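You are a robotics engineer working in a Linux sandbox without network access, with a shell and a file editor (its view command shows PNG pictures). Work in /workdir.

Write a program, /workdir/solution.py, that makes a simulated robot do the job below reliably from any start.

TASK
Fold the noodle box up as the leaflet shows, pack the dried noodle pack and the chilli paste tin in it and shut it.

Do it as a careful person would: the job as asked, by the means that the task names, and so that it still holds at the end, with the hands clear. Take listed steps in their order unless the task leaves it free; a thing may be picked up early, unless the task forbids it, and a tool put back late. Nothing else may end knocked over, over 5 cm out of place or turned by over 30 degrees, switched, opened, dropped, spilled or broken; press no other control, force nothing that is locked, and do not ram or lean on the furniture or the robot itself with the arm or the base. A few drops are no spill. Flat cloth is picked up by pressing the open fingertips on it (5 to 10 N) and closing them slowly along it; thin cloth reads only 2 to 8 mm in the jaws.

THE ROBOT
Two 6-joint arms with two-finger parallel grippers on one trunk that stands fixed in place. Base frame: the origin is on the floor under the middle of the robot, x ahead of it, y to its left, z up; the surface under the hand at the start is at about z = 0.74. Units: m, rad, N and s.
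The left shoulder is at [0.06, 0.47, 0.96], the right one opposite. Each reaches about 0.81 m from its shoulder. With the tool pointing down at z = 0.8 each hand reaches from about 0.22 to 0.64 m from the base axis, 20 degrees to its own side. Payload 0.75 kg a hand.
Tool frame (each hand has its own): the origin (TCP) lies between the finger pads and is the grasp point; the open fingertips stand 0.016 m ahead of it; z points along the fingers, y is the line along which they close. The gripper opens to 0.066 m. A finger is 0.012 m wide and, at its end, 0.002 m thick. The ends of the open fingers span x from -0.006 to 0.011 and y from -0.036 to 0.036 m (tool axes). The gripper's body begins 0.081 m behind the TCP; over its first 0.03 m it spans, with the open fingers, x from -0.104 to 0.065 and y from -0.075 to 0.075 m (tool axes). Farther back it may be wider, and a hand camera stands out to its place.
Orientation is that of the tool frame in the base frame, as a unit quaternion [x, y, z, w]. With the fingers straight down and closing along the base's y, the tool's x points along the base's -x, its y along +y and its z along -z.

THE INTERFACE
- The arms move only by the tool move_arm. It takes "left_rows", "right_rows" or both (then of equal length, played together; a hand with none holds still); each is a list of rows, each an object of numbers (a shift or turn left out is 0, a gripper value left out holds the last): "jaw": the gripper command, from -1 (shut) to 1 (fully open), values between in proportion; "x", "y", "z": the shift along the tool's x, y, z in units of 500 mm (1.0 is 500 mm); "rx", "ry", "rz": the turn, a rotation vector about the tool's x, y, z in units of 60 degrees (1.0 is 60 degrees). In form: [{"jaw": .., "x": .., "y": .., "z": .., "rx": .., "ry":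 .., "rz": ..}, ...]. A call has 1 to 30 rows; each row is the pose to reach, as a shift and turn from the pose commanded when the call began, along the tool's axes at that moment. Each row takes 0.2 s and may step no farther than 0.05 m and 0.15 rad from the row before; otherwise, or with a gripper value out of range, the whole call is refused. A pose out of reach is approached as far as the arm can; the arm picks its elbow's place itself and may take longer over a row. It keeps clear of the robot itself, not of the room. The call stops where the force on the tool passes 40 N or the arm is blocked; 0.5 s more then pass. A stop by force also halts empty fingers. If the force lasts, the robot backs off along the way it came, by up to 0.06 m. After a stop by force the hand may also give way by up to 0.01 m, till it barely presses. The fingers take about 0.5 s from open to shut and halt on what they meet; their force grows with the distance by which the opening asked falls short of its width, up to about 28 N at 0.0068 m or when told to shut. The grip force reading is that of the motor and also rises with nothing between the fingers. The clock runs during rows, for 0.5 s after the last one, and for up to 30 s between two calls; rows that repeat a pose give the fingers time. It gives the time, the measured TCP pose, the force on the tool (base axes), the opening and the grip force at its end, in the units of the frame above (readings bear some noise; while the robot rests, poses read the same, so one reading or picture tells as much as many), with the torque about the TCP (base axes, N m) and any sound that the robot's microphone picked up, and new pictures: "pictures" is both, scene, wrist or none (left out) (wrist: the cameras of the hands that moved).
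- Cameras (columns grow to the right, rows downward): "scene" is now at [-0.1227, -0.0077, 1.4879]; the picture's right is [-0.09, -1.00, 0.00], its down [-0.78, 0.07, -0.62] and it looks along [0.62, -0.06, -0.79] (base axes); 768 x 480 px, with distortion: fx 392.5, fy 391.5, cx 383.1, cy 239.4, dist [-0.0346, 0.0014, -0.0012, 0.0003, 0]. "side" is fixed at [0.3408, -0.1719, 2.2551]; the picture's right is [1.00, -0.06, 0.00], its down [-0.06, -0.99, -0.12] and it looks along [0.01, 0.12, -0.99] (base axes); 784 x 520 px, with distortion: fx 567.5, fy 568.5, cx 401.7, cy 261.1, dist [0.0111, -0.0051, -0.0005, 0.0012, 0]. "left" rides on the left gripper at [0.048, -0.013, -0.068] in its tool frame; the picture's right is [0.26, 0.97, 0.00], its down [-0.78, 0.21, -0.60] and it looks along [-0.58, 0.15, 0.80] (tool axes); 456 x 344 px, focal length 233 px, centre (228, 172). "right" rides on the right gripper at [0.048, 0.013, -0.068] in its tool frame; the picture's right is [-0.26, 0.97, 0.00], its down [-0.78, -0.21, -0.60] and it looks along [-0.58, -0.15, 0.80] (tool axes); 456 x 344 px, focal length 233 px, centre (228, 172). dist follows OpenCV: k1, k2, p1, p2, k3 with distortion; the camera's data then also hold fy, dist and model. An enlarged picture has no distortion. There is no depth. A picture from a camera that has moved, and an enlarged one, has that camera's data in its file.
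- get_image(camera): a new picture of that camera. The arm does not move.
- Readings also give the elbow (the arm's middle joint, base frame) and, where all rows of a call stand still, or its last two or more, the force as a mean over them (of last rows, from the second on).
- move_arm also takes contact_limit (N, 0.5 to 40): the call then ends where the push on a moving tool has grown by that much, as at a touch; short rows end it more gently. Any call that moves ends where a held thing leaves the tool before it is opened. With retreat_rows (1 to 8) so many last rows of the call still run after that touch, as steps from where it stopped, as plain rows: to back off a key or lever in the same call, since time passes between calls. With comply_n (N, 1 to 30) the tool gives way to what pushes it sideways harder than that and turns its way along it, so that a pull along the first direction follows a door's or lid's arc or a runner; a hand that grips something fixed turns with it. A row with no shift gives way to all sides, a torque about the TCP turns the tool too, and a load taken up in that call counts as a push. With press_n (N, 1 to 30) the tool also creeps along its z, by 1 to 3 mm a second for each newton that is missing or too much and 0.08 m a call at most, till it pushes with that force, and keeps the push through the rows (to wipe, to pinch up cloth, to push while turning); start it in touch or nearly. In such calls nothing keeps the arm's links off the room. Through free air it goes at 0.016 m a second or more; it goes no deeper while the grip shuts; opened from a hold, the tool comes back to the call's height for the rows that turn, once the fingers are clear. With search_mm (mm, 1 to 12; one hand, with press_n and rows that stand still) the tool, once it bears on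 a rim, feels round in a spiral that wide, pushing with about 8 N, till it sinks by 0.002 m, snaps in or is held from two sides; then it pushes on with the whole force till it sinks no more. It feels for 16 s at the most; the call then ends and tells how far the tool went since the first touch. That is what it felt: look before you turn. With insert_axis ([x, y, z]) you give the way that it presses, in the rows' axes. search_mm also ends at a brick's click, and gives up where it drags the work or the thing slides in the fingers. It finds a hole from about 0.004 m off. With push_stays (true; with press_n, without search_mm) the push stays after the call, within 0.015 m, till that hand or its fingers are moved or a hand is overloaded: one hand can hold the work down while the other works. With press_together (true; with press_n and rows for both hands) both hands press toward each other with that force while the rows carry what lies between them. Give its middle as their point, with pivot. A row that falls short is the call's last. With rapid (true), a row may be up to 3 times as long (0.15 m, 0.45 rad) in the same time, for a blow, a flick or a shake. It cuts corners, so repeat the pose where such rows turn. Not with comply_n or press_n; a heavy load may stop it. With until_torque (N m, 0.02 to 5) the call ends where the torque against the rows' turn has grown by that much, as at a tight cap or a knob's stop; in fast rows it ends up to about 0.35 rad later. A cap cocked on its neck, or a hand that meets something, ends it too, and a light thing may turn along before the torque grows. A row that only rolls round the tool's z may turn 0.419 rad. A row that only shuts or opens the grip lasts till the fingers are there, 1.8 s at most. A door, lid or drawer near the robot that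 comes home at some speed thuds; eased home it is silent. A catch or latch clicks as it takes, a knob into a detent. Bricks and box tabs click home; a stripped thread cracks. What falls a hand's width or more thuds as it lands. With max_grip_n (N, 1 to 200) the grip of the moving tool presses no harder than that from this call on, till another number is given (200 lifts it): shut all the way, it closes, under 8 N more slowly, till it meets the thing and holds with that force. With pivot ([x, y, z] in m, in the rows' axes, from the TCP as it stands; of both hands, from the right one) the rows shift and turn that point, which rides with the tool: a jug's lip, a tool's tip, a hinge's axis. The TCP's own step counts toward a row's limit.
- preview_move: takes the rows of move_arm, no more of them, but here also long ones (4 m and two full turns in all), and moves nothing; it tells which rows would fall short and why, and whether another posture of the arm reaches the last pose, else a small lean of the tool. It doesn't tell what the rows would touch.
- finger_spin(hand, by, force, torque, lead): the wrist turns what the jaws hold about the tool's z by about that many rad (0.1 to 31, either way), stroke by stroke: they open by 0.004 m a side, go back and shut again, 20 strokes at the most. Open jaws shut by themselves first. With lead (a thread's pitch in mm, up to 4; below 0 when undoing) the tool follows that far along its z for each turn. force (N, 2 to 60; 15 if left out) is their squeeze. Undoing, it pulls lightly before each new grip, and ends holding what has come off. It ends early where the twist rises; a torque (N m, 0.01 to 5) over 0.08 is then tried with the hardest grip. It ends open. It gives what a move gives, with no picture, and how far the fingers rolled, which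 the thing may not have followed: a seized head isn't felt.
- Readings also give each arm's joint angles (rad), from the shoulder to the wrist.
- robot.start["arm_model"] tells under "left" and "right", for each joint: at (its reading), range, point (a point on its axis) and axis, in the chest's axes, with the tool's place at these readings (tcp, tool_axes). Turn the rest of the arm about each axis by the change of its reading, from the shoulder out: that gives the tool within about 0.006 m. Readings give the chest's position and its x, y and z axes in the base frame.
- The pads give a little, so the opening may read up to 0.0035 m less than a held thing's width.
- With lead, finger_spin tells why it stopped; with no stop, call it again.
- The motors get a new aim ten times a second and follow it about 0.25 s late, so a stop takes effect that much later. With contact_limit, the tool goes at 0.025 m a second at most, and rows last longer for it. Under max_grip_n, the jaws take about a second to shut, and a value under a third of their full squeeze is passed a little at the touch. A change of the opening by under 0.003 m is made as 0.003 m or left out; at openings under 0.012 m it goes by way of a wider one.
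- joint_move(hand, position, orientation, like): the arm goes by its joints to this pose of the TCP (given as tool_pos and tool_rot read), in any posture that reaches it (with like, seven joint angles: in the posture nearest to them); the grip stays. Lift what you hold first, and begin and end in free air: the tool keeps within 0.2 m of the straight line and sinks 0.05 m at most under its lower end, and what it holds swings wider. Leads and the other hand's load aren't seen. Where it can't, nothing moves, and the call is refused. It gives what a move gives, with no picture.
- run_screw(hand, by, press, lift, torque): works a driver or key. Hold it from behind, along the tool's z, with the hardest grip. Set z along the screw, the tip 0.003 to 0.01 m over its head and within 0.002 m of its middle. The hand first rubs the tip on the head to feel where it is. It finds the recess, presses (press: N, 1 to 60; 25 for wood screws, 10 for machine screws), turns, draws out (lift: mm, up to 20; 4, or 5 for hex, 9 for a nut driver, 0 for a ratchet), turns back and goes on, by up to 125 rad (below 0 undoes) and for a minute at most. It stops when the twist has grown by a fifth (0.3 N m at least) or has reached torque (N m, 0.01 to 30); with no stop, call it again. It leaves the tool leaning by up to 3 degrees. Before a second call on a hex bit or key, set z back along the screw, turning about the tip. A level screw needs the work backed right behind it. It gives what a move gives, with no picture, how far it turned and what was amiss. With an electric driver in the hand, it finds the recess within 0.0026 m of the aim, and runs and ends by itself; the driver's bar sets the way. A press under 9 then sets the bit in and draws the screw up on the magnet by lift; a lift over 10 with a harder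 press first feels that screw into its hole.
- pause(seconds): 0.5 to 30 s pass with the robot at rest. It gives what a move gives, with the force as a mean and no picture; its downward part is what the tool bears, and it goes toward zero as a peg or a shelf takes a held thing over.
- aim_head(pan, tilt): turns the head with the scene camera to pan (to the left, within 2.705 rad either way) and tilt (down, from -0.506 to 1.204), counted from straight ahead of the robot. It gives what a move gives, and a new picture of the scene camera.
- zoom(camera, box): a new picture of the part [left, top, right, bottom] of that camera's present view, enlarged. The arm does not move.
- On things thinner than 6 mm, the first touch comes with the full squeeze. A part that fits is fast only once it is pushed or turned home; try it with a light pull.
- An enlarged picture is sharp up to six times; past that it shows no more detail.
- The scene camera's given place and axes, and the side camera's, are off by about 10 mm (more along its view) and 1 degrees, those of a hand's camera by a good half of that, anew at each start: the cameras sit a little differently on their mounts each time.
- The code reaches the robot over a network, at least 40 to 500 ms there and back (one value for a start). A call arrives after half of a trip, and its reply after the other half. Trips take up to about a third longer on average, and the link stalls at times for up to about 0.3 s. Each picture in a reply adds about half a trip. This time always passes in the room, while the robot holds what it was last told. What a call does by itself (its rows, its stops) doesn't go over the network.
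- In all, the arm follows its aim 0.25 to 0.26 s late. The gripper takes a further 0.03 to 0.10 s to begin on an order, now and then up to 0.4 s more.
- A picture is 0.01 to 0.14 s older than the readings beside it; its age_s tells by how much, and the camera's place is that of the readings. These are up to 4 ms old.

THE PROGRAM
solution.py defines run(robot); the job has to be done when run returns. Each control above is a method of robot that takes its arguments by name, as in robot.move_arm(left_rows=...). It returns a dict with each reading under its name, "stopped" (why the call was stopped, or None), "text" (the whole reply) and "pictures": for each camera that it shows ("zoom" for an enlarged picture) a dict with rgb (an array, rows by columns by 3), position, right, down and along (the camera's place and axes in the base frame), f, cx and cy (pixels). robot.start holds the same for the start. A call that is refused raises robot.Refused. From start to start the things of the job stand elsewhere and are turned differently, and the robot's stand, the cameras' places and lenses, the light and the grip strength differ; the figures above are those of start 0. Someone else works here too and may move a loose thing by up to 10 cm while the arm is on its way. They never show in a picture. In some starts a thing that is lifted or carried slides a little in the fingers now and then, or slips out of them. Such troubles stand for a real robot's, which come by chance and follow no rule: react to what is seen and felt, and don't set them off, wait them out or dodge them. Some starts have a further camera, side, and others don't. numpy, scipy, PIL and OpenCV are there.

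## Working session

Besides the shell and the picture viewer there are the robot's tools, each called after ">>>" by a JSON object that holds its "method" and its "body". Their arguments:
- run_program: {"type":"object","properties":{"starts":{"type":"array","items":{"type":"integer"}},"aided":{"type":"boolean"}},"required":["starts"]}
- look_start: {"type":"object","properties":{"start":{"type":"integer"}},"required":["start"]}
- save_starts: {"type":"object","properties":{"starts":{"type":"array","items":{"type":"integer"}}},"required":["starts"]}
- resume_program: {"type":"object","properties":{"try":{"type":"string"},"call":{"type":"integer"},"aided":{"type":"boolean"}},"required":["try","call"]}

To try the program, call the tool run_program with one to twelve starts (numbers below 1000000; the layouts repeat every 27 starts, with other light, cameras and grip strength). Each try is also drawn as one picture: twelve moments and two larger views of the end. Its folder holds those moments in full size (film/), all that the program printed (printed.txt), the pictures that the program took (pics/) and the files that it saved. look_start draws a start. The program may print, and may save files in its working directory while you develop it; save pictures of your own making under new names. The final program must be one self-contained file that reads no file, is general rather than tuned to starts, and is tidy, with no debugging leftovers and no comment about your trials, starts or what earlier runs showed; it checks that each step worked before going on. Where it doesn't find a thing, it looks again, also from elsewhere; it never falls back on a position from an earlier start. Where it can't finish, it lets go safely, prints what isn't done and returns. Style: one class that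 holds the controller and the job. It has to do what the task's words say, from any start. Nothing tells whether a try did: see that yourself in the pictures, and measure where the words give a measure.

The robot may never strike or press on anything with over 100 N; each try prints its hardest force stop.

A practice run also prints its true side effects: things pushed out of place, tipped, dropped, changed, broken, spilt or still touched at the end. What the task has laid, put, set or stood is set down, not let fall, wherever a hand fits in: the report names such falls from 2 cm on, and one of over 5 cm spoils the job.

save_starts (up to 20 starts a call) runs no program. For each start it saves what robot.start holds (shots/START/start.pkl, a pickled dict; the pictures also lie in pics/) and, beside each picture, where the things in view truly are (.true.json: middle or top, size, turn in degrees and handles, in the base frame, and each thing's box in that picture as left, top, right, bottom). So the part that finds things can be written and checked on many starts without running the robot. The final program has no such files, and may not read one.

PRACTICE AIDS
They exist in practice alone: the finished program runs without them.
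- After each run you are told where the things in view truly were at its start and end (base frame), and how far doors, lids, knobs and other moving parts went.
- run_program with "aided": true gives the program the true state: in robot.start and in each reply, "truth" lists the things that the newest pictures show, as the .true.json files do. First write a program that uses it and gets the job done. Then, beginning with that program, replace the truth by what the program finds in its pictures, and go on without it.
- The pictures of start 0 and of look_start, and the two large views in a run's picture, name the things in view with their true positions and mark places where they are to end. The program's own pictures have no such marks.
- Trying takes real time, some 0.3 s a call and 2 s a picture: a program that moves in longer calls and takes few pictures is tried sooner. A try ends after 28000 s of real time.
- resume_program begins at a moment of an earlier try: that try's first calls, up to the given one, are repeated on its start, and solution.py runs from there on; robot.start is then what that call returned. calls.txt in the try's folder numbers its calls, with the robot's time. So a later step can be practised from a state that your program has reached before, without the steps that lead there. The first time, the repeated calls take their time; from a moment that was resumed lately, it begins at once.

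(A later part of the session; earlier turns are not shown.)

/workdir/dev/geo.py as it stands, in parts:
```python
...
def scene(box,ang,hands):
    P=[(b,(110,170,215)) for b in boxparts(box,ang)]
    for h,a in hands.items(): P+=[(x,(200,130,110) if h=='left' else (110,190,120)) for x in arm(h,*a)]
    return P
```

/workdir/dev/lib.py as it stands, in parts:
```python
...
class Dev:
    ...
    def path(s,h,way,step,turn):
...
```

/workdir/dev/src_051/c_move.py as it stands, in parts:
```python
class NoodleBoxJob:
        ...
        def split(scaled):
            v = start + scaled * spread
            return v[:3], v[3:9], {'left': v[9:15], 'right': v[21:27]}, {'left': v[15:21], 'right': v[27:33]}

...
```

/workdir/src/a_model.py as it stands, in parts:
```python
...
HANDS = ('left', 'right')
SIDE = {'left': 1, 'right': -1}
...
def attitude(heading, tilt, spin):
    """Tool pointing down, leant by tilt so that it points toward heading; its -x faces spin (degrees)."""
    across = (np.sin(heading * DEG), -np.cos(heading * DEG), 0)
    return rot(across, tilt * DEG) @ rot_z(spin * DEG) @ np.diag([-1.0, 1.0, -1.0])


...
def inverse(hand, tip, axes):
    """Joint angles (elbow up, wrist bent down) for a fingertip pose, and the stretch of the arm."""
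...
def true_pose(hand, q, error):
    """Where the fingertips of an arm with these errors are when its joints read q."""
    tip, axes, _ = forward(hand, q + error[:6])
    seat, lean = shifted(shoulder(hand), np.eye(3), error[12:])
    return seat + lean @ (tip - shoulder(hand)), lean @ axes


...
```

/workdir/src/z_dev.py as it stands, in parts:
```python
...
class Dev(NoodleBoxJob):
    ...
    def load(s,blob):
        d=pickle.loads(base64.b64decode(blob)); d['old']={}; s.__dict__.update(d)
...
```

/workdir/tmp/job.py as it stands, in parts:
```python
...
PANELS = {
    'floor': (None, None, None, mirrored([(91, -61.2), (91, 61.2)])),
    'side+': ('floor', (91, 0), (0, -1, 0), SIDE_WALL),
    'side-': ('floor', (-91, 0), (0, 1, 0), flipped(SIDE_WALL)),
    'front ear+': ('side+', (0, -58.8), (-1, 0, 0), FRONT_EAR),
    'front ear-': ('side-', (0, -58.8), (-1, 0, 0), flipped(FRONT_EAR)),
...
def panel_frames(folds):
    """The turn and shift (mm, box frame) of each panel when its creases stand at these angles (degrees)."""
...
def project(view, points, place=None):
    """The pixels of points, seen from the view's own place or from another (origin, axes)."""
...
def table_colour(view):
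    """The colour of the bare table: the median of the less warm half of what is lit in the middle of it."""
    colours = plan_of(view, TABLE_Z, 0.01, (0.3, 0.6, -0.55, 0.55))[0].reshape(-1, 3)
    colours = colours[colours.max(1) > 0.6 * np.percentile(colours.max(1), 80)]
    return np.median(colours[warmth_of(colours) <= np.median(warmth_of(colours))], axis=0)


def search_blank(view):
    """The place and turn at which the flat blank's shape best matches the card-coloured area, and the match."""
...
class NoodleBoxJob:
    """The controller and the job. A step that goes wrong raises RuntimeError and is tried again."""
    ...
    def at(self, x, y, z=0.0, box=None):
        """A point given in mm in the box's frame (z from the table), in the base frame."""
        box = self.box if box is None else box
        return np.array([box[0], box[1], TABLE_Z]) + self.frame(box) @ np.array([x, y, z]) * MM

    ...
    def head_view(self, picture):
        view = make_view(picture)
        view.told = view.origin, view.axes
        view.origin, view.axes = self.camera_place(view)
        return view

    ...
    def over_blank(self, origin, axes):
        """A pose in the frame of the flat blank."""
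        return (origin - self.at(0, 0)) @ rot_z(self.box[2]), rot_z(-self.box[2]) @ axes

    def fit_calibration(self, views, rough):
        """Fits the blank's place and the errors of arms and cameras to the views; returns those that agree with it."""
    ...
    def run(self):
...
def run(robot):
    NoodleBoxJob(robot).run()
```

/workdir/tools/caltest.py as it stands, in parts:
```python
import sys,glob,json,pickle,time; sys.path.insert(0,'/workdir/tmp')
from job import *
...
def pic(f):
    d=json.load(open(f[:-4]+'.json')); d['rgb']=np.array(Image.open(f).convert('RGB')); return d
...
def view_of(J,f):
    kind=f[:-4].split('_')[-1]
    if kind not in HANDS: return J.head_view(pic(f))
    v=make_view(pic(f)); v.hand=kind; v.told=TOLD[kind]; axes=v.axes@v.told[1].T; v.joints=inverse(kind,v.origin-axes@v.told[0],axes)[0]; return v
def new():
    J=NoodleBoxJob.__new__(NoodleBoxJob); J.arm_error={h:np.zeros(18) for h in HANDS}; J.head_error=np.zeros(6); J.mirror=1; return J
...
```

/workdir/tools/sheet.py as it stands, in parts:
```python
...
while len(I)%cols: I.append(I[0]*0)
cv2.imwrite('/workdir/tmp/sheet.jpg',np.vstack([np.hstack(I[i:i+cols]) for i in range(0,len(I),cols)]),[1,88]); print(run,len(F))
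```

>>> {"method": "run_program", "body": {"starts": [27,36,44,48,49,52,28,43], "aided": true}}

```text
start 27: the program crashed; ended at 139 s after 82 calls; force stops 0; side effects: none; picture: runs/052_start27/film.png
truly, at the start (base frame, m): noodle box middle [0.349, 0.09, 0.741], turned 15.0 degrees; dried noodle pack middle [0.297, 0.449, 0.749], turned -4.0 degrees; noodle box inside top [0.348, 0.093, 0.742], turned 15.0 degrees; chilli paste tin middle [0.341, -0.455, 0.748], turned -50.0 degrees; noodle box wall top middle [0.383, -0.032, 0.741], turned to -0.0 degrees (shut 90.0, open 0.0); noodle box inner wall middle [0.392, -0.066, 0.741], turned to -0.0 degrees (shut 90.0, open 0.0); noodle box front wall middle [0.373, 0.001, 0.741], turned to -0.0 degrees (shut 90.0, open 0.0); noodle box left front ear middle [0.254, -0.025, 0.741], turned to -0.0 degrees (shut 90.0, open 0.0); noodle box back wall middle [0.324, 0.181, 0.741], turned to -0.0 degrees (shut 90.0, open 0.0); noodle box lid middle [0.301, 0.268, 0.741], turned to 0.0 degrees (shut 90.0, open 0.0); noodle box left side middle [0.231, 0.058, 0.741], turned to 0.0 degrees (shut 90.0, open 0.0); noodle box right back ear middle [0.454, 0.197, 0.741], turned to 0.0 degrees (shut 90.0, open 0.0); noodle box right front ear middle [0.489, 0.039, 0.741], turned to -0.0 degrees (shut 90.0, open 0.0); noodle box right side middle [0.467, 0.122, 0.741], turned to 0.0 degrees (shut 90.0, open 0.0); noodle box lid tongue middle [0.282, 0.336, 0.741], turned to 0.0 degrees (shut 90.0, open 0.0); noodle box left back ear middle [0.205, 0.129, 0.741], turned to 0.0 degrees (shut 90.0, open 0.0)
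truly, at the end (base frame, m): noodle box middle [0.349, 0.09, 0.741], turned 15.0 degrees; dried noodle pack middle [0.297, 0.449, 0.749], turned -4.0 degrees; noodle box inside top [0.348, 0.093, 0.742], turned 15.0 degrees; chilli paste tin middle [0.341, -0.455, 0.748], turned -50.0 degrees; noodle box lid tongue middle [0.282, 0.336, 0.741], turned to 0.0 degrees (shut 90.0, open 0.0); noodle box lid middle [0.301, 0.268, 0.741], turned to 0.0 degrees (shut 90.0, open 0.0); noodle box back wall middle [0.324, 0.181, 0.741], turned to -0.0 degrees (shut 90.0, open 0.0); noodle box right back ear middle [0.454, 0.197, 0.741], turned to 0.0 degrees (shut 90.0, open 0.0); noodle box left back ear middle [0.205, 0.129, 0.741], turned to 0.0 degrees (shut 90.0, open 0.0); noodle box right side middle [0.467, 0.122, 0.741], turned to 0.0 degrees (shut 90.0, open 0.0)
truly, parts that move: noodle box wall top turns from 90 (shut) to 0 (open) degrees: -0 at the start, -0 to -0 on the way, -0 at the end; noodle box inner wall turns from 90 (shut) to 0 (open) degrees: -0 at the start, -0 to -0 on the way, -0 at the end; noodle box front wall turns from 90 (shut) to 0 (open) degrees: -0 at the start, -0 to -0 on the way, -0 at the end; noodle box left front ear turns from 90 (shut) to 0 (open) degrees: -0 at the start, -0 to -0 on the way, -0 at the end; noodle box back wall turns from 90 (shut) to 0 (open) degrees: -0 at the start, -0 to -0 on the way, -0 at the end; noodle box lid turns from 90 (shut) to 0 (open) degrees: 0 at the start, 0 to 0 on the way, 0 at the end; noodle box left side turns from 90 (shut) to 0 (open) degrees: 0 at the start, 0 to 0 on the way, 0 at the end; noodle box right back ear turns from 90 (shut) to 0 (open) degrees: 0 at the start, 0 to 0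 on the way, 0 at the end
Traceback (most recent call last):
  File "solution.py", line 1461, in run
    s.__dict__.update(OPTIONS); s.run()
                                ~~~~~^^
  File "solution.py", line 1349, in run
    stage()
    ~~~~~^^
  File "solution.py", line 1447, in g
    s.log(f'[{s.n}] STAGE {i} {name}'); s.save(i); f()
                                                   ~^^
  File "solution.py", line 1402, in calibrate
    s.log('cal sizes',s.sizes.round(1),'mirror',s.mirror); s.log(*[(s.arm_error[h]*1000).round(0) for h in HANDS],sep='\n')
                                                           ~~~~~^^^^^^^^^^^^^^^^^^^^^^^^^^^^^^^^^^^^^^^^^^^^^^^^^^^^^^^^^^^
TypeError: Dev.log() got an unexpected keyword argument 'sep'

start 36: the program crashed; ended at 124 s after 82 calls; force stops 0; side effects: none; picture: runs/052_start36/film.png
truly, at the start (base frame, m): noodle box middle [0.455, 0.039, 0.741], turned 180.0 degrees; dried noodle pack middle [0.473, 0.302, 0.749], turned -168.0 degrees; noodle box inside top [0.455, 0.036, 0.742], turned 180.0 degrees; chilli paste tin middle [0.54, -0.267, 0.748], turned -127.0 degrees; noodle box right front ear middle [0.333, 0.126, 0.741], turned to -0.0 degrees (shut 90.0, open 0.0); noodle box right side middle [0.332, 0.039, 0.741], turned to 0.0 degrees (shut 90.0, open 0.0); noodle box front wall middle [0.455, 0.131, 0.741], turned to -0.0 degrees (shut 90.0, open 0.0); noodle box wall top middle [0.455, 0.166, 0.741], turned to -0.0 degrees (shut 90.0, open 0.0); noodle box right back ear middle [0.325, -0.035, 0.741], turned to 0.0 degrees (shut 90.0, open 0.0); noodle box inner wall middle [0.456, 0.201, 0.741], turned to -0.0 degrees (shut 90.0, open 0.0); noodle box back wall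 middle [0.454, -0.055, 0.741], turned to -0.0 degrees (shut 90.0, open 0.0); noodle box lid middle [0.453, -0.145, 0.741], turned to 0.0 degrees (shut 90.0, open 0.0); noodle box lid tongue middle [0.453, -0.216, 0.741], turned to 0.0 degrees (shut 90.0, open 0.0); noodle box left front ear middle [0.577, 0.124, 0.741], turned to -0.0 degrees (shut 90.0, open 0.0); noodle box left side middle [0.577, 0.038, 0.741], turned to 0.0 degrees (shut 90.0, open 0.0); noodle box left back ear middle [0.583, -0.037, 0.741], turned to 0.0 degrees (shut 90.0, open 0.0)
truly, at the end (base frame, m): noodle box middle [0.455, 0.039, 0.741], turned 180.0 degrees; dried noodle pack middle [0.473, 0.302, 0.749], turned -168.0 degrees; noodle box inside top [0.455, 0.036, 0.742], turned 180.0 degrees; chilli paste tin middle [0.54, -0.267, 0.748], turned -127.0 degrees; noodle box lid tongue middle [0.453, -0.216, 0.741], turned to 0.0 degrees (shut 90.0, open 0.0); noodle box inner wall middle [0.456, 0.201, 0.741], turned to -0.0 degrees (shut 90.0, open 0.0); noodle box wall top middle [0.455, 0.166, 0.741], turned to -0.0 degrees (shut 90.0, open 0.0); noodle box right front ear middle [0.333, 0.126, 0.741], turned to -0.0 degrees (shut 90.0, open 0.0); noodle box lid middle [0.453, -0.145, 0.741], turned to 0.0 degrees (shut 90.0, open 0.0); noodle box front wall middle [0.455, 0.131, 0.741], turned to -0.0 degrees (shut 90.0, open 0.0)
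truly, parts that move: noodle box right front ear turns from 90 (shut) to 0 (open) degrees: -0 at the start, -0 to -0 on the way, -0 at the end; noodle box right side turns from 90 (shut) to 0 (open) degrees: 0 at the start, 0 to 0 on the way, 0 at the end; noodle box front wall turns from 90 (shut) to 0 (open) degrees: -0 at the start, -0 to -0 on the way, -0 at the end; noodle box wall top turns from 90 (shut) to 0 (open) degrees: -0 at the start, -0 to -0 on the way, -0 at the end; noodle box right back ear turns from 90 (shut) to 0 (open) degrees: 0 at the start, 0 to 0 on the way, 0 at the end; noodle box inner wall turns from 90 (shut) to 0 (open) degrees: -0 at the start, -0 to -0 on the way, -0 at the end; noodle box back wall turns from 90 (shut) to 0 (open) degrees: -0 at the start, -0 to -0 on the way, -0 at the end; noodle box lid turns from 90 (shut) to 0 (open) degrees: 0 at the start, 0 to 0 on the way, 0 at the end
Traceback (most recent call last):
  File "solution.py", line 1461, in run
    s.__dict__.update(OPTIONS); s.run()
                                ~~~~~^^
  File "solution.py", line 1349, in run
    stage()
    ~~~~~^^
  File "solution.py", line 1447, in g
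    s.log(f'[{s.n}] STAGE {i} {name}'); s.save(i); f()
                                                   ~^^
  File "solution.py", line 1402, in calibrate
    s.log('cal sizes',s.sizes.round(1),'mirror',s.mirror); s.log(*[(s.arm_error[h]*1000).round(0) for h in HANDS],sep='\n')
                                                           ~~~~~^^^^^^^^^^^^^^^^^^^^^^^^^^^^^^^^^^^^^^^^^^^^^^^^^^^^^^^^^^^
TypeError: Dev.log() got an unexpected keyword argument 'sep'

start 44: the program crashed; ended at 143 s after 82 calls; force stops 0; side effects: none; picture: runs/052_start44/film.png
truly, at the start (base frame, m): noodle box middle [0.35, 0.146, 0.741], turned -164.0 degrees; dried noodle pack middle [0.437, 0.378, 0.749], turned -57.0 degrees; noodle box inside top [0.351, 0.143, 0.742], turned -164.0 degrees; chilli paste tin middle [0.345, -0.393, 0.748], turned -145.0 degrees; noodle box lid middle [0.402, -0.03, 0.741], turned to 0.0 degrees (shut 90.0, open 0.0); noodle box lid tongue middle [0.422, -0.098, 0.741], turned to 0.0 degrees (shut 90.0, open 0.0); noodle box left front ear middle [0.442, 0.263, 0.741], turned to -0.0 degrees (shut 90.0, open 0.0); noodle box back wall middle [0.376, 0.056, 0.741], turned to -0.0 degrees (shut 90.0, open 0.0); noodle box right back ear middle [0.247, 0.038, 0.741], turned to 0.0 degrees (shut 90.0, open 0.0); noodle box wall top middle [0.314, 0.268, 0.741], turned to -0.0 degrees (shut 90.0, open 0.0); noodle box left side middle [0.467, 0.181, 0.741], turned to 0.0 degrees (shut 90.0, open 0.0); noodle box inner wall middle [0.304, 0.301, 0.741], turned to -0.0 degrees (shut 90.0, open 0.0); noodle box front wall middle [0.324, 0.235, 0.741], turned to -0.0 degrees (shut 90.0, open 0.0); noodle box right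 side middle [0.233, 0.112, 0.741], turned to 0.0 degrees (shut 90.0, open 0.0); noodle box left back ear middle [0.495, 0.111, 0.741], turned to 0.0 degrees (shut 90.0, open 0.0); noodle box right front ear middle [0.209, 0.194, 0.741], turned to -0.0 degrees (shut 90.0, open 0.0)
truly, at the end (base frame, m): noodle box middle [0.35, 0.146, 0.741], turned -164.0 degrees; dried noodle pack middle [0.437, 0.378, 0.749], turned -57.0 degrees; noodle box inside top [0.351, 0.143, 0.742], turned -164.0 degrees; chilli paste tin middle [0.345, -0.393, 0.748], turned -145.0 degrees; noodle box inner wall middle [0.304, 0.301, 0.741], turned to -0.0 degrees (shut 90.0, open 0.0); noodle box wall top middle [0.314, 0.268, 0.741], turned to -0.0 degrees (shut 90.0, open 0.0); noodle box front wall middle [0.324, 0.235, 0.741], turned to -0.0 degrees (shut 90.0, open 0.0); noodle box left front ear middle [0.442, 0.263, 0.741], turned to -0.0 degrees (shut 90.0, open 0.0); noodle box right front ear middle [0.209, 0.194, 0.741], turned to -0.0 degrees (shut 90.0, open 0.0); noodle box left side middle [0.467, 0.181, 0.741], turned to 0.0 degrees (shut 90.0, open 0.0); noodle box right side middle [0.233, 0.112, 0.741], turned to 0.0 degrees (shut 90.0, open 0.0); noodle box lid tongue middle [0.422, -0.098, 0.741], turned to 0.0 degrees (shut 90.0, open 0.0); noodle box left back ear middle [0.495, 0.111, 0.741], turned to 0.0 degrees (shut 90.0, open 0.0)
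truly, parts that move: noodle box lid turns from 90 (shut) to 0 (open) degrees: 0 at the start, 0 to 0 on the way, 0 at the end; noodle box lid tongue turns from 90 (shut) to 0 (open) degrees: 0 at the start, 0 to 0 on the way, 0 at the end; noodle box left front ear turns from 90 (shut) to 0 (open) degrees: -0 at the start, -0 to -0 on the way, -0 at the end; noodle box back wall turns from 90 (shut) to 0 (open) degrees: -0 at the start, -0 to -0 on the way, -0 at the end; noodle box right back ear turns from 90 (shut) to 0 (open) degrees: 0 at the start, 0 to 0 on the way, 0 at the end; noodle box wall top turns from 90 (shut) to 0 (open) degrees: -0 at the start, -0 to -0 on the way, -0 at the end; noodle box left side turns from 90 (shut) to 0 (open) degrees: 0 at the start, 0 to 0 on the way, 0 at the end; noodle box inner wall turns from 90 (shut) to 0 (open) degrees: -0 at the start, -0 to -0 on the way, -0 at the end
Traceback (most recent call last):
  File "solution.py", line 1461, in run
    s.__dict__.update(OPTIONS); s.run()
                                ~~~~~^^
  File "solution.py", line 1349, in run
    stage()
    ~~~~~^^
  File "solution.py", line 1447, in g
    s.log(f'[{s.n}] STAGE {i} {name}'); s.save(i); f()
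                                                   ~^^
  File "solution.py", line 1402, in calibrate
    s.log('cal sizes',s.sizes.round(1),'mirror',s.mirror); s.log(*[(s.arm_error[h]*1000).round(0) for h in HANDS],sep='\n')
                                                           ~~~~~^^^^^^^^^^^^^^^^^^^^^^^^^^^^^^^^^^^^^^^^^^^^^^^^^^^^^^^^^^^
TypeError: Dev.log() got an unexpected keyword argument 'sep'

start 48: the program crashed; ended at 106 s after 82 calls; force stops 0; side effects: none; picture: runs/052_start48/film.png
truly, at the start (base frame, m): noodle box middle [0.478, 0.015, 0.741], turned 175.0 degrees; dried noodle pack middle [0.516, 0.361, 0.749], turned -13.0 degrees; noodle box inside top [0.477, 0.012, 0.742], turned 175.0 degrees; chilli paste tin middle [0.478, -0.355, 0.748], turned -119.0 degrees; noodle box right back ear middle [0.342, -0.047, 0.741], turned to 0.0 degrees (shut 90.0, open 0.0); noodle box lid middle [0.46, -0.168, 0.741], turned to 0.0 degrees (shut 90.0, open 0.0); noodle box back wall middle [0.469, -0.078, 0.741], turned to -0.0 degrees (shut 90.0, open 0.0); noodle box right side middle [0.356, 0.027, 0.741], turned to 0.0 degrees (shut 90.0, open 0.0); noodle box lid tongue middle [0.454, -0.239, 0.741], turned to 0.0 degrees (shut 90.0, open 0.0); noodle box right front ear middle [0.364, 0.112, 0.741], turned to -0.0 degrees (shut 90.0, open 0.0); noodle box front wall middle [0.486, 0.107, 0.741], turned to -0.0 degrees (shut 90.0, open 0.0); noodle box left back ear middle [0.599, -0.071, 0.741], turned to 0.0 degrees (shut 90.0, open 0.0); noodle box left side middle [0.599, 0.004, 0.741], turned to 0.0 degrees (shut 90.0, open 0.0); noodle box wall top middle [0.489, 0.142, 0.741], turned to -0.0 degrees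 (shut 90.0, open 0.0); noodle box inner wall middle [0.493, 0.176, 0.741], turned to -0.0 degrees (shut 90.0, open 0.0); noodle box left front ear middle [0.607, 0.09, 0.741], turned to -0.0 degrees (shut 90.0, open 0.0)
truly, at the end (base frame, m): noodle box middle [0.478, 0.015, 0.741], turned 175.0 degrees; dried noodle pack middle [0.516, 0.361, 0.749], turned -13.0 degrees; noodle box inside top [0.477, 0.012, 0.742], turned 175.0 degrees; chilli paste tin middle [0.478, -0.355, 0.748], turned -119.0 degrees; noodle box lid tongue middle [0.454, -0.239, 0.741], turned to 0.0 degrees (shut 90.0, open 0.0); noodle box lid middle [0.46, -0.168, 0.741], turned to 0.0 degrees (shut 90.0, open 0.0); noodle box inner wall middle [0.493, 0.176, 0.741], turned to -0.0 degrees (shut 90.0, open 0.0); noodle box right front ear middle [0.364, 0.112, 0.741], turned to -0.0 degrees (shut 90.0, open 0.0); noodle box wall top middle [0.489, 0.142, 0.741], turned to -0.0 degrees (shut 90.0, open 0.0); noodle box front wall middle [0.486, 0.107, 0.741], turned to -0.0 degrees (shut 90.0, open 0.0)
truly, parts that move: noodle box right back ear turns from 90 (shut) to 0 (open) degrees: 0 at the start, 0 to 0 on the way, 0 at the end; noodle box lid turns from 90 (shut) to 0 (open) degrees: 0 at the start, 0 to 0 on the way, 0 at the end; noodle box back wall turns from 90 (shut) to 0 (open) degrees: -0 at the start, -0 to -0 on the way, -0 at the end; noodle box right side turns from 90 (shut) to 0 (open) degrees: 0 at the start, 0 to 0 on the way, 0 at the end; noodle box lid tongue turns from 90 (shut) to 0 (open) degrees: 0 at the start, 0 to 0 on the way, 0 at the end; noodle box right front ear turns from 90 (shut) to 0 (open) degrees: -0 at the start, -0 to -0 on the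 way, -0 at the end; noodle box front wall turns from 90 (shut) to 0 (open) degrees: -0 at the start, -0 to -0 on the way, -0 at the end; noodle box left back ear turns from 90 (shut) to 0 (open) degrees: 0 at the start, 0 to 0 on the way, 0 at the end
Traceback (most recent call last):
  File "solution.py", line 1461, in run
    s.__dict__.update(OPTIONS); s.run()
                                ~~~~~^^
  File "solution.py", line 1349, in run
    stage()
    ~~~~~^^
  File "solution.py", line 1447, in g
    s.log(f'[{s.n}] STAGE {i} {name}'); s.save(i); f()
                                                   ~^^
  File "solution.py", line 1402, in calibrate
    s.log('cal sizes',s.sizes.round(1),'mirror',s.mirror); s.log(*[(s.arm_error[h]*1000).round(0) for h in HANDS],sep='\n')
                                                           ~~~~~^^^^^^^^^^^^^^^^^^^^^^^^^^^^^^^^^^^^^^^^^^^^^^^^^^^^^^^^^^^
TypeError: Dev.log() got an unexpected keyword argument 'sep'

start 49: the program crashed; ended at 116 s after 82 calls; force stops 0; side effects: none; picture: runs/052_start49/film.png
truly, at the start (base frame, m): noodle box middle [0.35, 0.145, 0.741], turned -28.0 degrees; dried noodle pack middle [0.299, 0.369, 0.749], turned -98.0 degrees; noodle box inside top [0.352, 0.148, 0.742], turned -28.0 degrees; chilli paste tin middle [0.358, -0.347, 0.748], turned -77.0 degrees; noodle box lid middle [0.437, 0.308, 0.741], turned to 0.0 degrees (shut 90.0, open 0.0); noodle box lid tongue middle [0.47, 0.37, 0.741], turned to 0.0 degrees (shut 90.0, open 0.0); noodle box back wall middle [0.394, 0.228, 0.741], turned to -0.0 degrees (shut 90.0, open 0.0); noodle box inner wall middle [0.274, 0.003, 0.741], turned to -0.0 degrees (shut 90.0, open 0.0); noodle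 box wall top middle [0.29, 0.033, 0.741], turned to -0.0 degrees (shut 90.0, open 0.0); noodle box left back ear middle [0.272, 0.272, 0.741], turned to 0.0 degrees (shut 90.0, open 0.0); noodle box front wall middle [0.307, 0.064, 0.741], turned to -0.0 degrees (shut 90.0, open 0.0); noodle box right front ear middle [0.417, 0.012, 0.741], turned to -0.0 degrees (shut 90.0, open 0.0); noodle box right back ear middle [0.499, 0.151, 0.741], turned to 0.0 degrees (shut 90.0, open 0.0); noodle box left side middle [0.243, 0.203, 0.741], turned to 0.0 degrees (shut 90.0, open 0.0); noodle box left front ear middle [0.202, 0.127, 0.741], turned to -0.0 degrees (shut 90.0, open 0.0); noodle box right side middle [0.458, 0.088, 0.741], turned to 0.0 degrees (shut 90.0, open 0.0)
truly, at the end (base frame, m): noodle box middle [0.35, 0.145, 0.741], turned -28.0 degrees; dried noodle pack middle [0.299, 0.369, 0.749], turned -98.0 degrees; noodle box inside top [0.352, 0.148, 0.742], turned -28.0 degrees; chilli paste tin middle [0.358, -0.347, 0.748], turned -77.0 degrees; noodle box lid tongue middle [0.47, 0.37, 0.741], turned to 0.0 degrees (shut 90.0, open 0.0); noodle box lid middle [0.437, 0.308, 0.741], turned to 0.0 degrees (shut 90.0, open 0.0); noodle box left back ear middle [0.272, 0.272, 0.741], turned to 0.0 degrees (shut 90.0, open 0.0); noodle box back wall middle [0.394, 0.228, 0.741], turned to -0.0 degrees (shut 90.0, open 0.0); noodle box left side middle [0.243, 0.203, 0.741], turned to 0.0 degrees (shut 90.0, open 0.0); noodle box right back ear middle [0.499, 0.151, 0.741], turned to 0.0 degrees (shut 90.0, open 0.0); noodle box left front ear middle [0.202, 0.127, 0.741], turned to -0.0 degrees (shut 90.0, open 0.0)
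truly, parts that move: noodle box lid turns from 90 (shut) to 0 (open) degrees: 0 at the start, 0 to 0 on the way, 0 at the end; noodle box lid tongue turns from 90 (shut) to 0 (open) degrees: 0 at the start, 0 to 0 on the way, 0 at the end; noodle box back wall turns from 90 (shut) to 0 (open) degrees: -0 at the start, -0 to -0 on the way, -0 at the end; noodle box inner wall turns from 90 (shut) to 0 (open) degrees: -0 at the start, -0 to -0 on the way, -0 at the end; noodle box wall top turns from 90 (shut) to 0 (open) degrees: -0 at the start, -0 to -0 on the way, -0 at the end; noodle box left back ear turns from 90 (shut) to 0 (open) degrees: 0 at the start, 0 to 0 on the way, 0 at the end; noodle box front wall turns from 90 (shut) to 0 (open) degrees: -0 at the start, -0 to -0 on the way, -0 at the end; noodle box right front ear turns from 90 (shut) to 0 (open) degrees: -0 at the start, -0 to -0 on the way, -0 at the end
Traceback (most recent call last):
  File "solution.py", line 1461, in run
    s.__dict__.update(OPTIONS); s.run()
                                ~~~~~^^
  File "solution.py", line 1349, in run
    stage()
    ~~~~~^^
  File "solution.py", line 1447, in g
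    s.log(f'[{s.n}] STAGE {i} {name}'); s.save(i); f()
                                                   ~^^
  File "solution.py", line 1402, in calibrate
    s.log('cal sizes',s.sizes.round(1),'mirror',s.mirror); s.log(*[(s.arm_error[h]*1000).round(0) for h in HANDS],sep='\n')
                                                           ~~~~~^^^^^^^^^^^^^^^^^^^^^^^^^^^^^^^^^^^^^^^^^^^^^^^^^^^^^^^^^^^
TypeError: Dev.log() got an unexpected keyword argument 'sep'

start 52: the program crashed; ended at 120 s after 82 calls; force stops 0; side effects: none; picture: runs/052_start52/film.png
truly, at the start (base frame, m): noodle box middle [0.381, 0.05, 0.741], turned -159.0 degrees; dried noodle pack middle [0.229, 0.396, 0.749], turned -84.0 degrees; noodle box inside top [0.382, 0.048, 0.742], turned -159.0 degrees; chilli paste tin middle [0.366, -0.386, 0.748], turned -46.0 degrees; noodle box right back ear middle [0.288, -0.066, 0.741], turned to 0.0 degrees (shut 90.0, open 0.0); noodle box back wall middle [0.415, -0.037, 0.741], turned to -0.0 degrees (shut 90.0, open 0.0); noodle box lid middle [0.448, -0.121, 0.741], turned to 0.0 degrees (shut 90.0, open 0.0); noodle box right side middle [0.267, 0.006, 0.741], turned to 0.0 degrees (shut 90.0, open 0.0); noodle box lid tongue middle [0.473, -0.187, 0.741], turned to 0.0 degrees (shut 90.0, open 0.0); noodle box right front ear middle [0.236, 0.087, 0.741], turned to -0.0 degrees (shut 90.0, open 0.0); noodle box inner wall middle [0.322, 0.201, 0.741], turned to -0.0 degrees (shut 90.0, open 0.0); noodle box wall top middle [0.335, 0.169, 0.741], turned to -0.0 degrees (shut 90.0, open 0.0); noodle box left back ear middle [0.528, 0.027, 0.741], turned to 0.0 degrees (shut 90.0, open 0.0); noodle box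 front wall middle [0.347, 0.136, 0.741], turned to -0.0 degrees (shut 90.0, open 0.0); noodle box left front ear middle [0.463, 0.175, 0.741], turned to -0.0 degrees (shut 90.0, open 0.0); noodle box left side middle [0.495, 0.095, 0.741], turned to 0.0 degrees (shut 90.0, open 0.0)
truly, at the end (base frame, m): noodle box middle [0.381, 0.05, 0.741], turned -159.0 degrees; dried noodle pack middle [0.229, 0.396, 0.749], turned -84.0 degrees; noodle box inside top [0.382, 0.048, 0.742], turned -159.0 degrees; chilli paste tin middle [0.366, -0.386, 0.748], turned -46.0 degrees; noodle box inner wall middle [0.322, 0.201, 0.741], turned to -0.0 degrees (shut 90.0, open 0.0); noodle box wall top middle [0.335, 0.169, 0.741], turned to -0.0 degrees (shut 90.0, open 0.0); noodle box lid tongue middle [0.473, -0.187, 0.741], turned to 0.0 degrees (shut 90.0, open 0.0); noodle box left front ear middle [0.463, 0.175, 0.741], turned to -0.0 degrees (shut 90.0, open 0.0); noodle box front wall middle [0.347, 0.136, 0.741], turned to -0.0 degrees (shut 90.0, open 0.0); noodle box lid middle [0.448, -0.121, 0.741], turned to 0.0 degrees (shut 90.0, open 0.0); noodle box right front ear middle [0.236, 0.087, 0.741], turned to -0.0 degrees (shut 90.0, open 0.0)
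truly, parts that move: noodle box right back ear turns from 90 (shut) to 0 (open) degrees: 0 at the start, 0 to 0 on the way, 0 at the end; noodle box back wall turns from 90 (shut) to 0 (open) degrees: -0 at the start, -0 to -0 on the way, -0 at the end; noodle box lid turns from 90 (shut) to 0 (open) degrees: 0 at the start, 0 to 0 on the way, 0 at the end; noodle box right side turns from 90 (shut) to 0 (open) degrees: 0 at the start, 0 to 0 on the way, 0 at the end; noodle box lid tongue turns from 90 (shut) to 0 (open) degrees: 0 at the start, 0 to 0 on the way, 0 at the end; noodle box right front ear turns from 90 (shut) to 0 (open) degrees: -0 at the start, -0 to -0 on the way, -0 at the end; noodle box inner wall turns from 90 (shut) to 0 (open) degrees: -0 at the start, -0 to -0 on the way, -0 at the end; noodle box wall top turns from 90 (shut) to 0 (open) degrees: -0 at the start, -0 to -0 on the way, -0 at the end
Traceback (most recent call last):
  File "solution.py", line 1461, in run
    s.__dict__.update(OPTIONS); s.run()
                                ~~~~~^^
  File "solution.py", line 1349, in run
    stage()
    ~~~~~^^
  File "solution.py", line 1447, in g
    s.log(f'[{s.n}] STAGE {i} {name}'); s.save(i); f()
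                                                   ~^^
  File "solution.py", line 1402, in calibrate
    s.log('cal sizes',s.sizes.round(1),'mirror',s.mirror); s.log(*[(s.arm_error[h]*1000).round(0) for h in HANDS],sep='\n')
                                                           ~~~~~^^^^^^^^^^^^^^^^^^^^^^^^^^^^^^^^^^^^^^^^^^^^^^^^^^^^^^^^^^^
TypeError: Dev.log() got an unexpected keyword argument 'sep'

start 28: the program crashed; ended at 109 s after 82 calls; force stops 0; side effects: none; picture: runs/052_start28/film.png
truly, at the start (base frame, m): noodle box middle [0.412, 0.05, 0.741], turned 160.0 degrees; dried noodle pack middle [0.449, 0.437, 0.749], turned -53.0 degrees; noodle box inside top [0.411, 0.047, 0.742], turned 160.0 degrees; chilli paste tin middle [0.337, -0.212, 0.75], turned 42.0 degrees; noodle box back wall middle [0.38, -0.038, 0.741], turned to 0.0 degrees (shut 90.0, open 0.0); noodle box lid middle [0.349, -0.123, 0.741], turned to 0.0 degrees (shut 90.0, open 0.0); noodle box lid tongue middle [0.325, -0.19, 0.741], turned to -0.1 degrees (shut 90.0, open 0.0); noodle box right back ear middle [0.265, 0.023, 0.741], turned to 0.0 degrees (shut 90.0, open 0.0); noodle box left back ear middle [0.507, -0.065, 0.741], turned to 0.0 degrees (shut 90.0, open 0.0); noodle box inner wall middle [0.467, 0.202, 0.741], turned to -0.0 degrees (shut 90.0, open 0.0); noodle box right front ear middle [0.327, 0.172, 0.741], turned to -0.0 degrees (shut 90.0, open 0.0); noodle box wall top middle [0.455, 0.169, 0.741], turned to -0.0 degrees (shut 90.0, open 0.0); noodle box right side middle [0.297, 0.091, 0.741], turned to -0.0 degrees (shut 90.0, open 0.0); noodle box front wall middle [0.443, 0.136, 0.741], turned to -0.0 degrees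 (shut 90.0, open 0.0); noodle box left side middle [0.526, 0.008, 0.741], turned to 0.0 degrees (shut 90.0, open 0.0); noodle box left front ear middle [0.555, 0.089, 0.741], turned to 0.0 degrees (shut 90.0, open 0.0)
truly, at the end (base frame, m): noodle box middle [0.412, 0.05, 0.741], turned 160.0 degrees; dried noodle pack middle [0.449, 0.437, 0.749], turned -53.0 degrees; noodle box inside top [0.411, 0.047, 0.742], turned 160.0 degrees; chilli paste tin middle [0.337, -0.212, 0.75], turned 42.0 degrees; noodle box lid tongue middle [0.325, -0.19, 0.741], turned to -0.1 degrees (shut 90.0, open 0.0); noodle box right front ear middle [0.327, 0.172, 0.741], turned to -0.0 degrees (shut 90.0, open 0.0); noodle box inner wall middle [0.467, 0.202, 0.741], turned to -0.0 degrees (shut 90.0, open 0.0); noodle box wall top middle [0.455, 0.169, 0.741], turned to -0.0 degrees (shut 90.0, open 0.0); noodle box lid middle [0.349, -0.123, 0.741], turned to 0.0 degrees (shut 90.0, open 0.0); noodle box front wall middle [0.443, 0.136, 0.741], turned to -0.0 degrees (shut 90.0, open 0.0); noodle box right side middle [0.297, 0.091, 0.741], turned to -0.0 degrees (shut 90.0, open 0.0)
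truly, parts that move: noodle box back wall turns from 90 (shut) to 0 (open) degrees: 0 at the start, 0 to 0 on the way, 0 at the end; noodle box lid turns from 90 (shut) to 0 (open) degrees: 0 at the start, 0 to 0 on the way, 0 at the end; noodle box lid tongue turns from 90 (shut) to 0 (open) degrees: -0.1 at the start, -0.1 to -0.1 on the way, -0.1 at the end; noodle box right back ear turns from 90 (shut) to 0 (open) degrees: 0 at the start, 0 to 0 on the way, 0 at the end; noodle box left back ear turns from 90 (shut) to 0 (open) degrees: 0 at the start, 0 to 0 on the way, 0 at the end; noodle box inner wall turns from 90 (shut) to 0 (open) degrees: -0 at the start, -0 to -0 on the way, -0 at the end; noodle box right front ear turns from 90 (shut) to 0 (open) degrees: -0 at the start, -0 to -0 on the way, -0 at the end; noodle box wall top turns from 90 (shut) to 0 (open) degrees: -0 at the start, -0 to -0 on the way, -0 at the end
Traceback (most recent call last):
  File "solution.py", line 1461, in run
    s.__dict__.update(OPTIONS); s.run()
                                ~~~~~^^
  File "solution.py", line 1349, in run
    stage()
    ~~~~~^^
  File "solution.py", line 1447, in g
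    s.log(f'[{s.n}] STAGE {i} {name}'); s.save(i); f()
                                                   ~^^
  File "solution.py", line 1402, in calibrate
    s.log('cal sizes',s.sizes.round(1),'mirror',s.mirror); s.log(*[(s.arm_error[h]*1000).round(0) for h in HANDS],sep='\n')
                                                           ~~~~~^^^^^^^^^^^^^^^^^^^^^^^^^^^^^^^^^^^^^^^^^^^^^^^^^^^^^^^^^^^
TypeError: Dev.log() got an unexpected keyword argument 'sep'

start 43: the program crashed; ended at 119 s after 82 calls; force stops 0; side effects: none; picture: runs/052_start43/film.png
truly, at the start (base frame, m): noodle box middle [0.449, -0.014, 0.741], turned -177.0 degrees; dried noodle pack middle [0.525, 0.363, 0.749], turned -138.0 degrees; noodle box inside top [0.449, -0.016, 0.742], turned -177.0 degrees; chilli paste tin middle [0.473, -0.365, 0.748], turned 9.0 degrees; noodle box right front ear middle [0.323, 0.066, 0.741], turned to -0.0 degrees (shut 90.0, open 0.0); noodle box inner wall middle [0.441, 0.148, 0.741], turned to -0.0 degrees (shut 90.0, open 0.0); noodle box wall top middle [0.443, 0.113, 0.741], turned to -0.0 degrees (shut 90.0, open 0.0); noodle box front wall middle [0.444, 0.078, 0.741], turned to -0.0 degrees (shut 90.0, open 0.0); noodle box right side middle [0.327, -0.02, 0.741], turned to -0.0 degrees (shut 90.0, open 0.0); noodle box right back ear middle [0.324, -0.095, 0.741], turned to 0.0 degrees (shut 90.0, open 0.0); noodle box lid middle [0.458, -0.198, 0.741], turned to 0.0 degrees (shut 90.0, open 0.0); noodle box back wall middle [0.454, -0.107, 0.741], turned to -0.0 degrees (shut 90.0, open 0.0); noodle box left front ear middle [0.566, 0.079, 0.741], turned to -0.0 degrees (shut 90.0, open 0.0); noodle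 box lid tongue middle [0.462, -0.268, 0.741], turned to 0.0 degrees (shut 90.0, open 0.0); noodle box left side middle [0.571, -0.008, 0.741], turned to 0.0 degrees (shut 90.0, open 0.0); noodle box left back ear middle [0.581, -0.082, 0.741], turned to 0.0 degrees (shut 90.0, open 0.0)
truly, at the end (base frame, m): noodle box middle [0.449, -0.014, 0.741], turned -177.0 degrees; dried noodle pack middle [0.525, 0.363, 0.749], turned -138.0 degrees; noodle box inside top [0.449, -0.016, 0.742], turned -177.0 degrees; chilli paste tin middle [0.473, -0.365, 0.748], turned 9.0 degrees; noodle box lid tongue middle [0.462, -0.268, 0.741], turned to 0.0 degrees (shut 90.0, open 0.0); noodle box lid middle [0.458, -0.198, 0.741], turned to 0.0 degrees (shut 90.0, open 0.0); noodle box inner wall middle [0.441, 0.148, 0.741], turned to -0.0 degrees (shut 90.0, open 0.0); noodle box right back ear middle [0.324, -0.095, 0.741], turned to 0.0 degrees (shut 90.0, open 0.0); noodle box wall top middle [0.443, 0.113, 0.741], turned to -0.0 degrees (shut 90.0, open 0.0); noodle box back wall middle [0.454, -0.107, 0.741], turned to -0.0 degrees (shut 90.0, open 0.0); noodle box right front ear middle [0.323, 0.066, 0.741], turned to -0.0 degrees (shut 90.0, open 0.0)
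truly, parts that move: noodle box right front ear turns from 90 (shut) to 0 (open) degrees: -0 at the start, -0 to -0 on the way, -0 at the end; noodle box inner wall turns from 90 (shut) to 0 (open) degrees: -0 at the start, -0 to -0 on the way, -0 at the end; noodle box wall top turns from 90 (shut) to 0 (open) degrees: -0 at the start, -0 to -0 on the way, -0 at the end; noodle box front wall turns from 90 (shut) to 0 (open) degrees: -0 at the start, -0 to -0 on the way, -0 at the end; noodle box right side turns from 90 (shut) to 0 (open) degrees: -0 at the start, -0 to -0 on the way, -0 at the end; noodle box right back ear turns from 90 (shut) to 0 (open) degrees: 0 at the start, 0 to 0 on the way, 0 at the end; noodle box lid turns from 90 (shut) to 0 (open) degrees: 0 at the start, 0 to 0 on the way, 0 at the end; noodle box back wall turns from 90 (shut) to 0 (open) degrees: -0 at the start, -0 to -0 on the way, -0 at the end
Traceback (most recent call last):
  File "solution.py", line 1461, in run
    s.__dict__.update(OPTIONS); s.run()
                                ~~~~~^^
  File "solution.py", line 1349, in run
    stage()
    ~~~~~^^
  File "solution.py", line 1447, in g
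    s.log(f'[{s.n}] STAGE {i} {name}'); s.save(i); f()
                                                   ~^^
  File "solution.py", line 1402, in calibrate
    s.log('cal sizes',s.sizes.round(1),'mirror',s.mirror); s.log(*[(s.arm_error[h]*1000).round(0) for h in HANDS],sep='\n')
                                                           ~~~~~^^^^^^^^^^^^^^^^^^^^^^^^^^^^^^^^^^^^^^^^^^^^^^^^^^^^^^^^^^^
TypeError: Dev.log() got an unexpected keyword argument 'sep'
```

```bash
cd /workdir; sed -i "s/; s.log(\*\[(s.arm_error\[h\]\*1000).round(0) for h in HANDS\],sep='\\\\n')/; [s.log((s.arm_error[h]*1000).round(0)) for h in HANDS]/" src/z_dev.py; grep -n "cal sizes" src/z_dev.py; cat > /tmp/t.py <<'EOF'
import sys; sys.path.insert(0,'/workdir/tools')
from caltest import *
for n in (27,36,44,48,49,52,28,43):
    fs=sorted(glob.glob(f'/workdir/runs/052_start{n}/pics/*.png'))[4:]
    fs=[f for f in fs if '000_' not in f]
    J=new(); sc=J.head_view(pic([f for f in fs if 'scene' in f or 'zoom' in f][0] if 'scene' in fs[0] else sorted(glob.glob(f'/workdir/runs/052_start{n}/pics/*scene.png'))[1])); box,_=search_blank(sc); J.white=table_colour(sc); J.box=box
    Z=[view_of(J,f) for f in fs if 'zoom' in f]; H={h:[view_of(J,f) for f in fs if h in f][1:] for h in HANDS}
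    J.fit_calibration(Z+H['left']+H['right'],True); ok=J.fit_calibration(Z+H['left']+H['right'],False); o=f'{n} {len(ok)} max {J.sizes.max():.1f} med {np.median(J.sizes):.1f}'
    R=[]
    for k in (0,1):
        K=new(); K.box=J.box; K.white=J.white; K.arm_error=J.arm_error; K.head_error=J.head_error
        K.fit_calibration(Z+H['left'][k::2]+H['right'][k::2],False)
        R.append([K.over_blank(*true_pose(h,inverse(h,np.array([x,y*SIDE[h],0.75]),attitude(*a))[0],K.arm_error[h]))[0] for h in HANDS for x,y,a in ((0.3,0.1,(0,10,0)),(0.5,0.1,(-45*SIDE[h],40,-90*SIDE[h])),(0.42,0.2,(0,0,0)))])
    print(o,'half-split diff/2 mm',np.abs(np.subtract(*R)).max(0)*500)
EOF
python3 /tmp/t.py
```

```text
41:        s.log('cal sizes',s.sizes.round(1),'mirror',s.mirror); [s.log((s.arm_error[h]*1000).round(0)) for h in HANDS]
27 26 max 2.2 med 1.3 half-split diff/2 mm [0.1 0.4 0.2]
36 26 max 2.2 med 1.1 half-split diff/2 mm [0.2 0.2 0.4]
44 26 max 3.8 med 1.1 half-split diff/2 mm [0.4 0.3 0.3]
48 26 max 2.5 med 1.0 half-split diff/2 mm [0.1 0.3 0.3]
49 26 max 2.8 med 1.2 half-split diff/2 mm [0.2 0.3 0.6]
52 26 max 2.0 med 1.0 half-split diff/2 mm [0.2 0.3 0.3]
28 26 max 2.4 med 1.2 half-split diff/2 mm [0.2 0.6 0.2]
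43 26 max 3.3 med 2.1 half-split diff/2 mm [0.5 0.6 0.7]
```

```bash
cd /workdir; cat > tools/recs.py <<'EOF'
import sys,glob,pickle,json; sys.path.insert(0,'/workdir/tmp')
from job import *
from PIL import Image
def records(run):
    R=pickle.load(open(f'{run}/records.pkl','rb')); Z=sorted(glob.glob(f'{run}/pics/*_zoom.png'),key=lambda f:int(f.split('/')[-1].split('_')[0]))
    for r in R: r['file']=Z[r['zoom']-1]; r['run']=run.split('/')[-1]
    return R
def view_of(r):
    v=SimpleNamespace(**r['view']); v.rgb=np.array(Image.open(r['file']).convert('RGB')); v.image=cv2.GaussianBlur(v.rgb.astype(np.float32),(0,0),0.8); return v
def job_of(r):
    J=NoodleBoxJob.__new__(NoodleBoxJob); J.mirror=r['mirror']; J.white=r['white']; J.box=r['before'].copy(); J.folds=dict(r['prior']); return J
def draw(r,box=None,folds=None,im=None,col=(0,255,0)):
    v=view_of(r); J=job_of(r); J.box=r['box'] if box is None else box; F=panel_frames(folds or r['folds'])
    if im is None: im=(255*(v.rgb[...,::-1]/255.)**0.8).astype(np.uint8).copy()
    for n in PANELS:
        for a,b in zip(PANELS[n][3],PANELS[n][3][1:]+PANELS[n][3][:1]):
            for s in np.linspace(0,1,int(np.hypot(*np.subtract(a,b))/9)+2):
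                p=project(v,J.at(*(F[n][0]@[*(np.array(a)*(1-s)+np.array(b)*s),1]+F[n][1]))); cv2.circle(im,tuple(np.int32(p+.5)),0,col,-1)
    return im
def sheet(ims,cols,W=512):
    ims=[cv2.resize(i,(W,W*5//8),interpolation=cv2.INTER_AREA) for i in ims]
    while len(ims)%cols: ims.append(ims[0]*0)
    cv2.imwrite('/workdir/tmp/sheet.jpg',np.vstack([np.hstack(ims[i:i+cols]) for i in range(0,len(ims),cols)]),[1,90])
EOF
cd tools; python3 -c "
from recs import *
R=records('/workdir/runs/050_start6')
print([(i,r['tag'],r['expected'] and list(r['expected'])[:1]) for i,r in enumerate(R) if r['expected']])
E=[i for i,r in enumerate(R) if r['expected']]
ims=[]
for i in [E[0],E[2],E[4],E[6],E[8],E[9],E[10],E[14],len(R)-4,len(R)-3,len(R)-2,len(R)-1]:
    im=(255*(view_of(R[i]).rgb[...,::-1]/255.)**0.8).astype(np.uint8).copy(); cv2.putText(im,f'{i} {R[i][\"tag\"]}',(5,25),0,0.8,(0,255,255),2); ims.append(im)
print(ims[0].shape); sheet(ims,3,560)
"
```

```text
[(7, 'prise_sides', ['side+']), (8, 'prise_sides', ['side-']), (9, 'prise_sides', ['side-']), (10, 'prise_sides', ['side-']), (11, 'prise_sides', ['side-']), (14, 'raise_sides', ['side-']), (15, 'raise_sides', ['side+']), (18, 'fold_ears', ['front ear+']), (19, 'fold_ears', ['front ear-']), (25, 'fold_ears', ['back ear+']), (26, 'fold_ears', ['back ear-']), (29, 'fold_front', ['front']), (30, 'fold_front', ['front']), (32, 'raise_lid', ['tongue']), (33, 'recover', ['side+']), (37, 'raise_lid', ['back']), (38, 'raise_lid', ['back']), (47, 'shut', ['lid']), (48, 'shut', ['back'])]
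(480, 768, 3)
```

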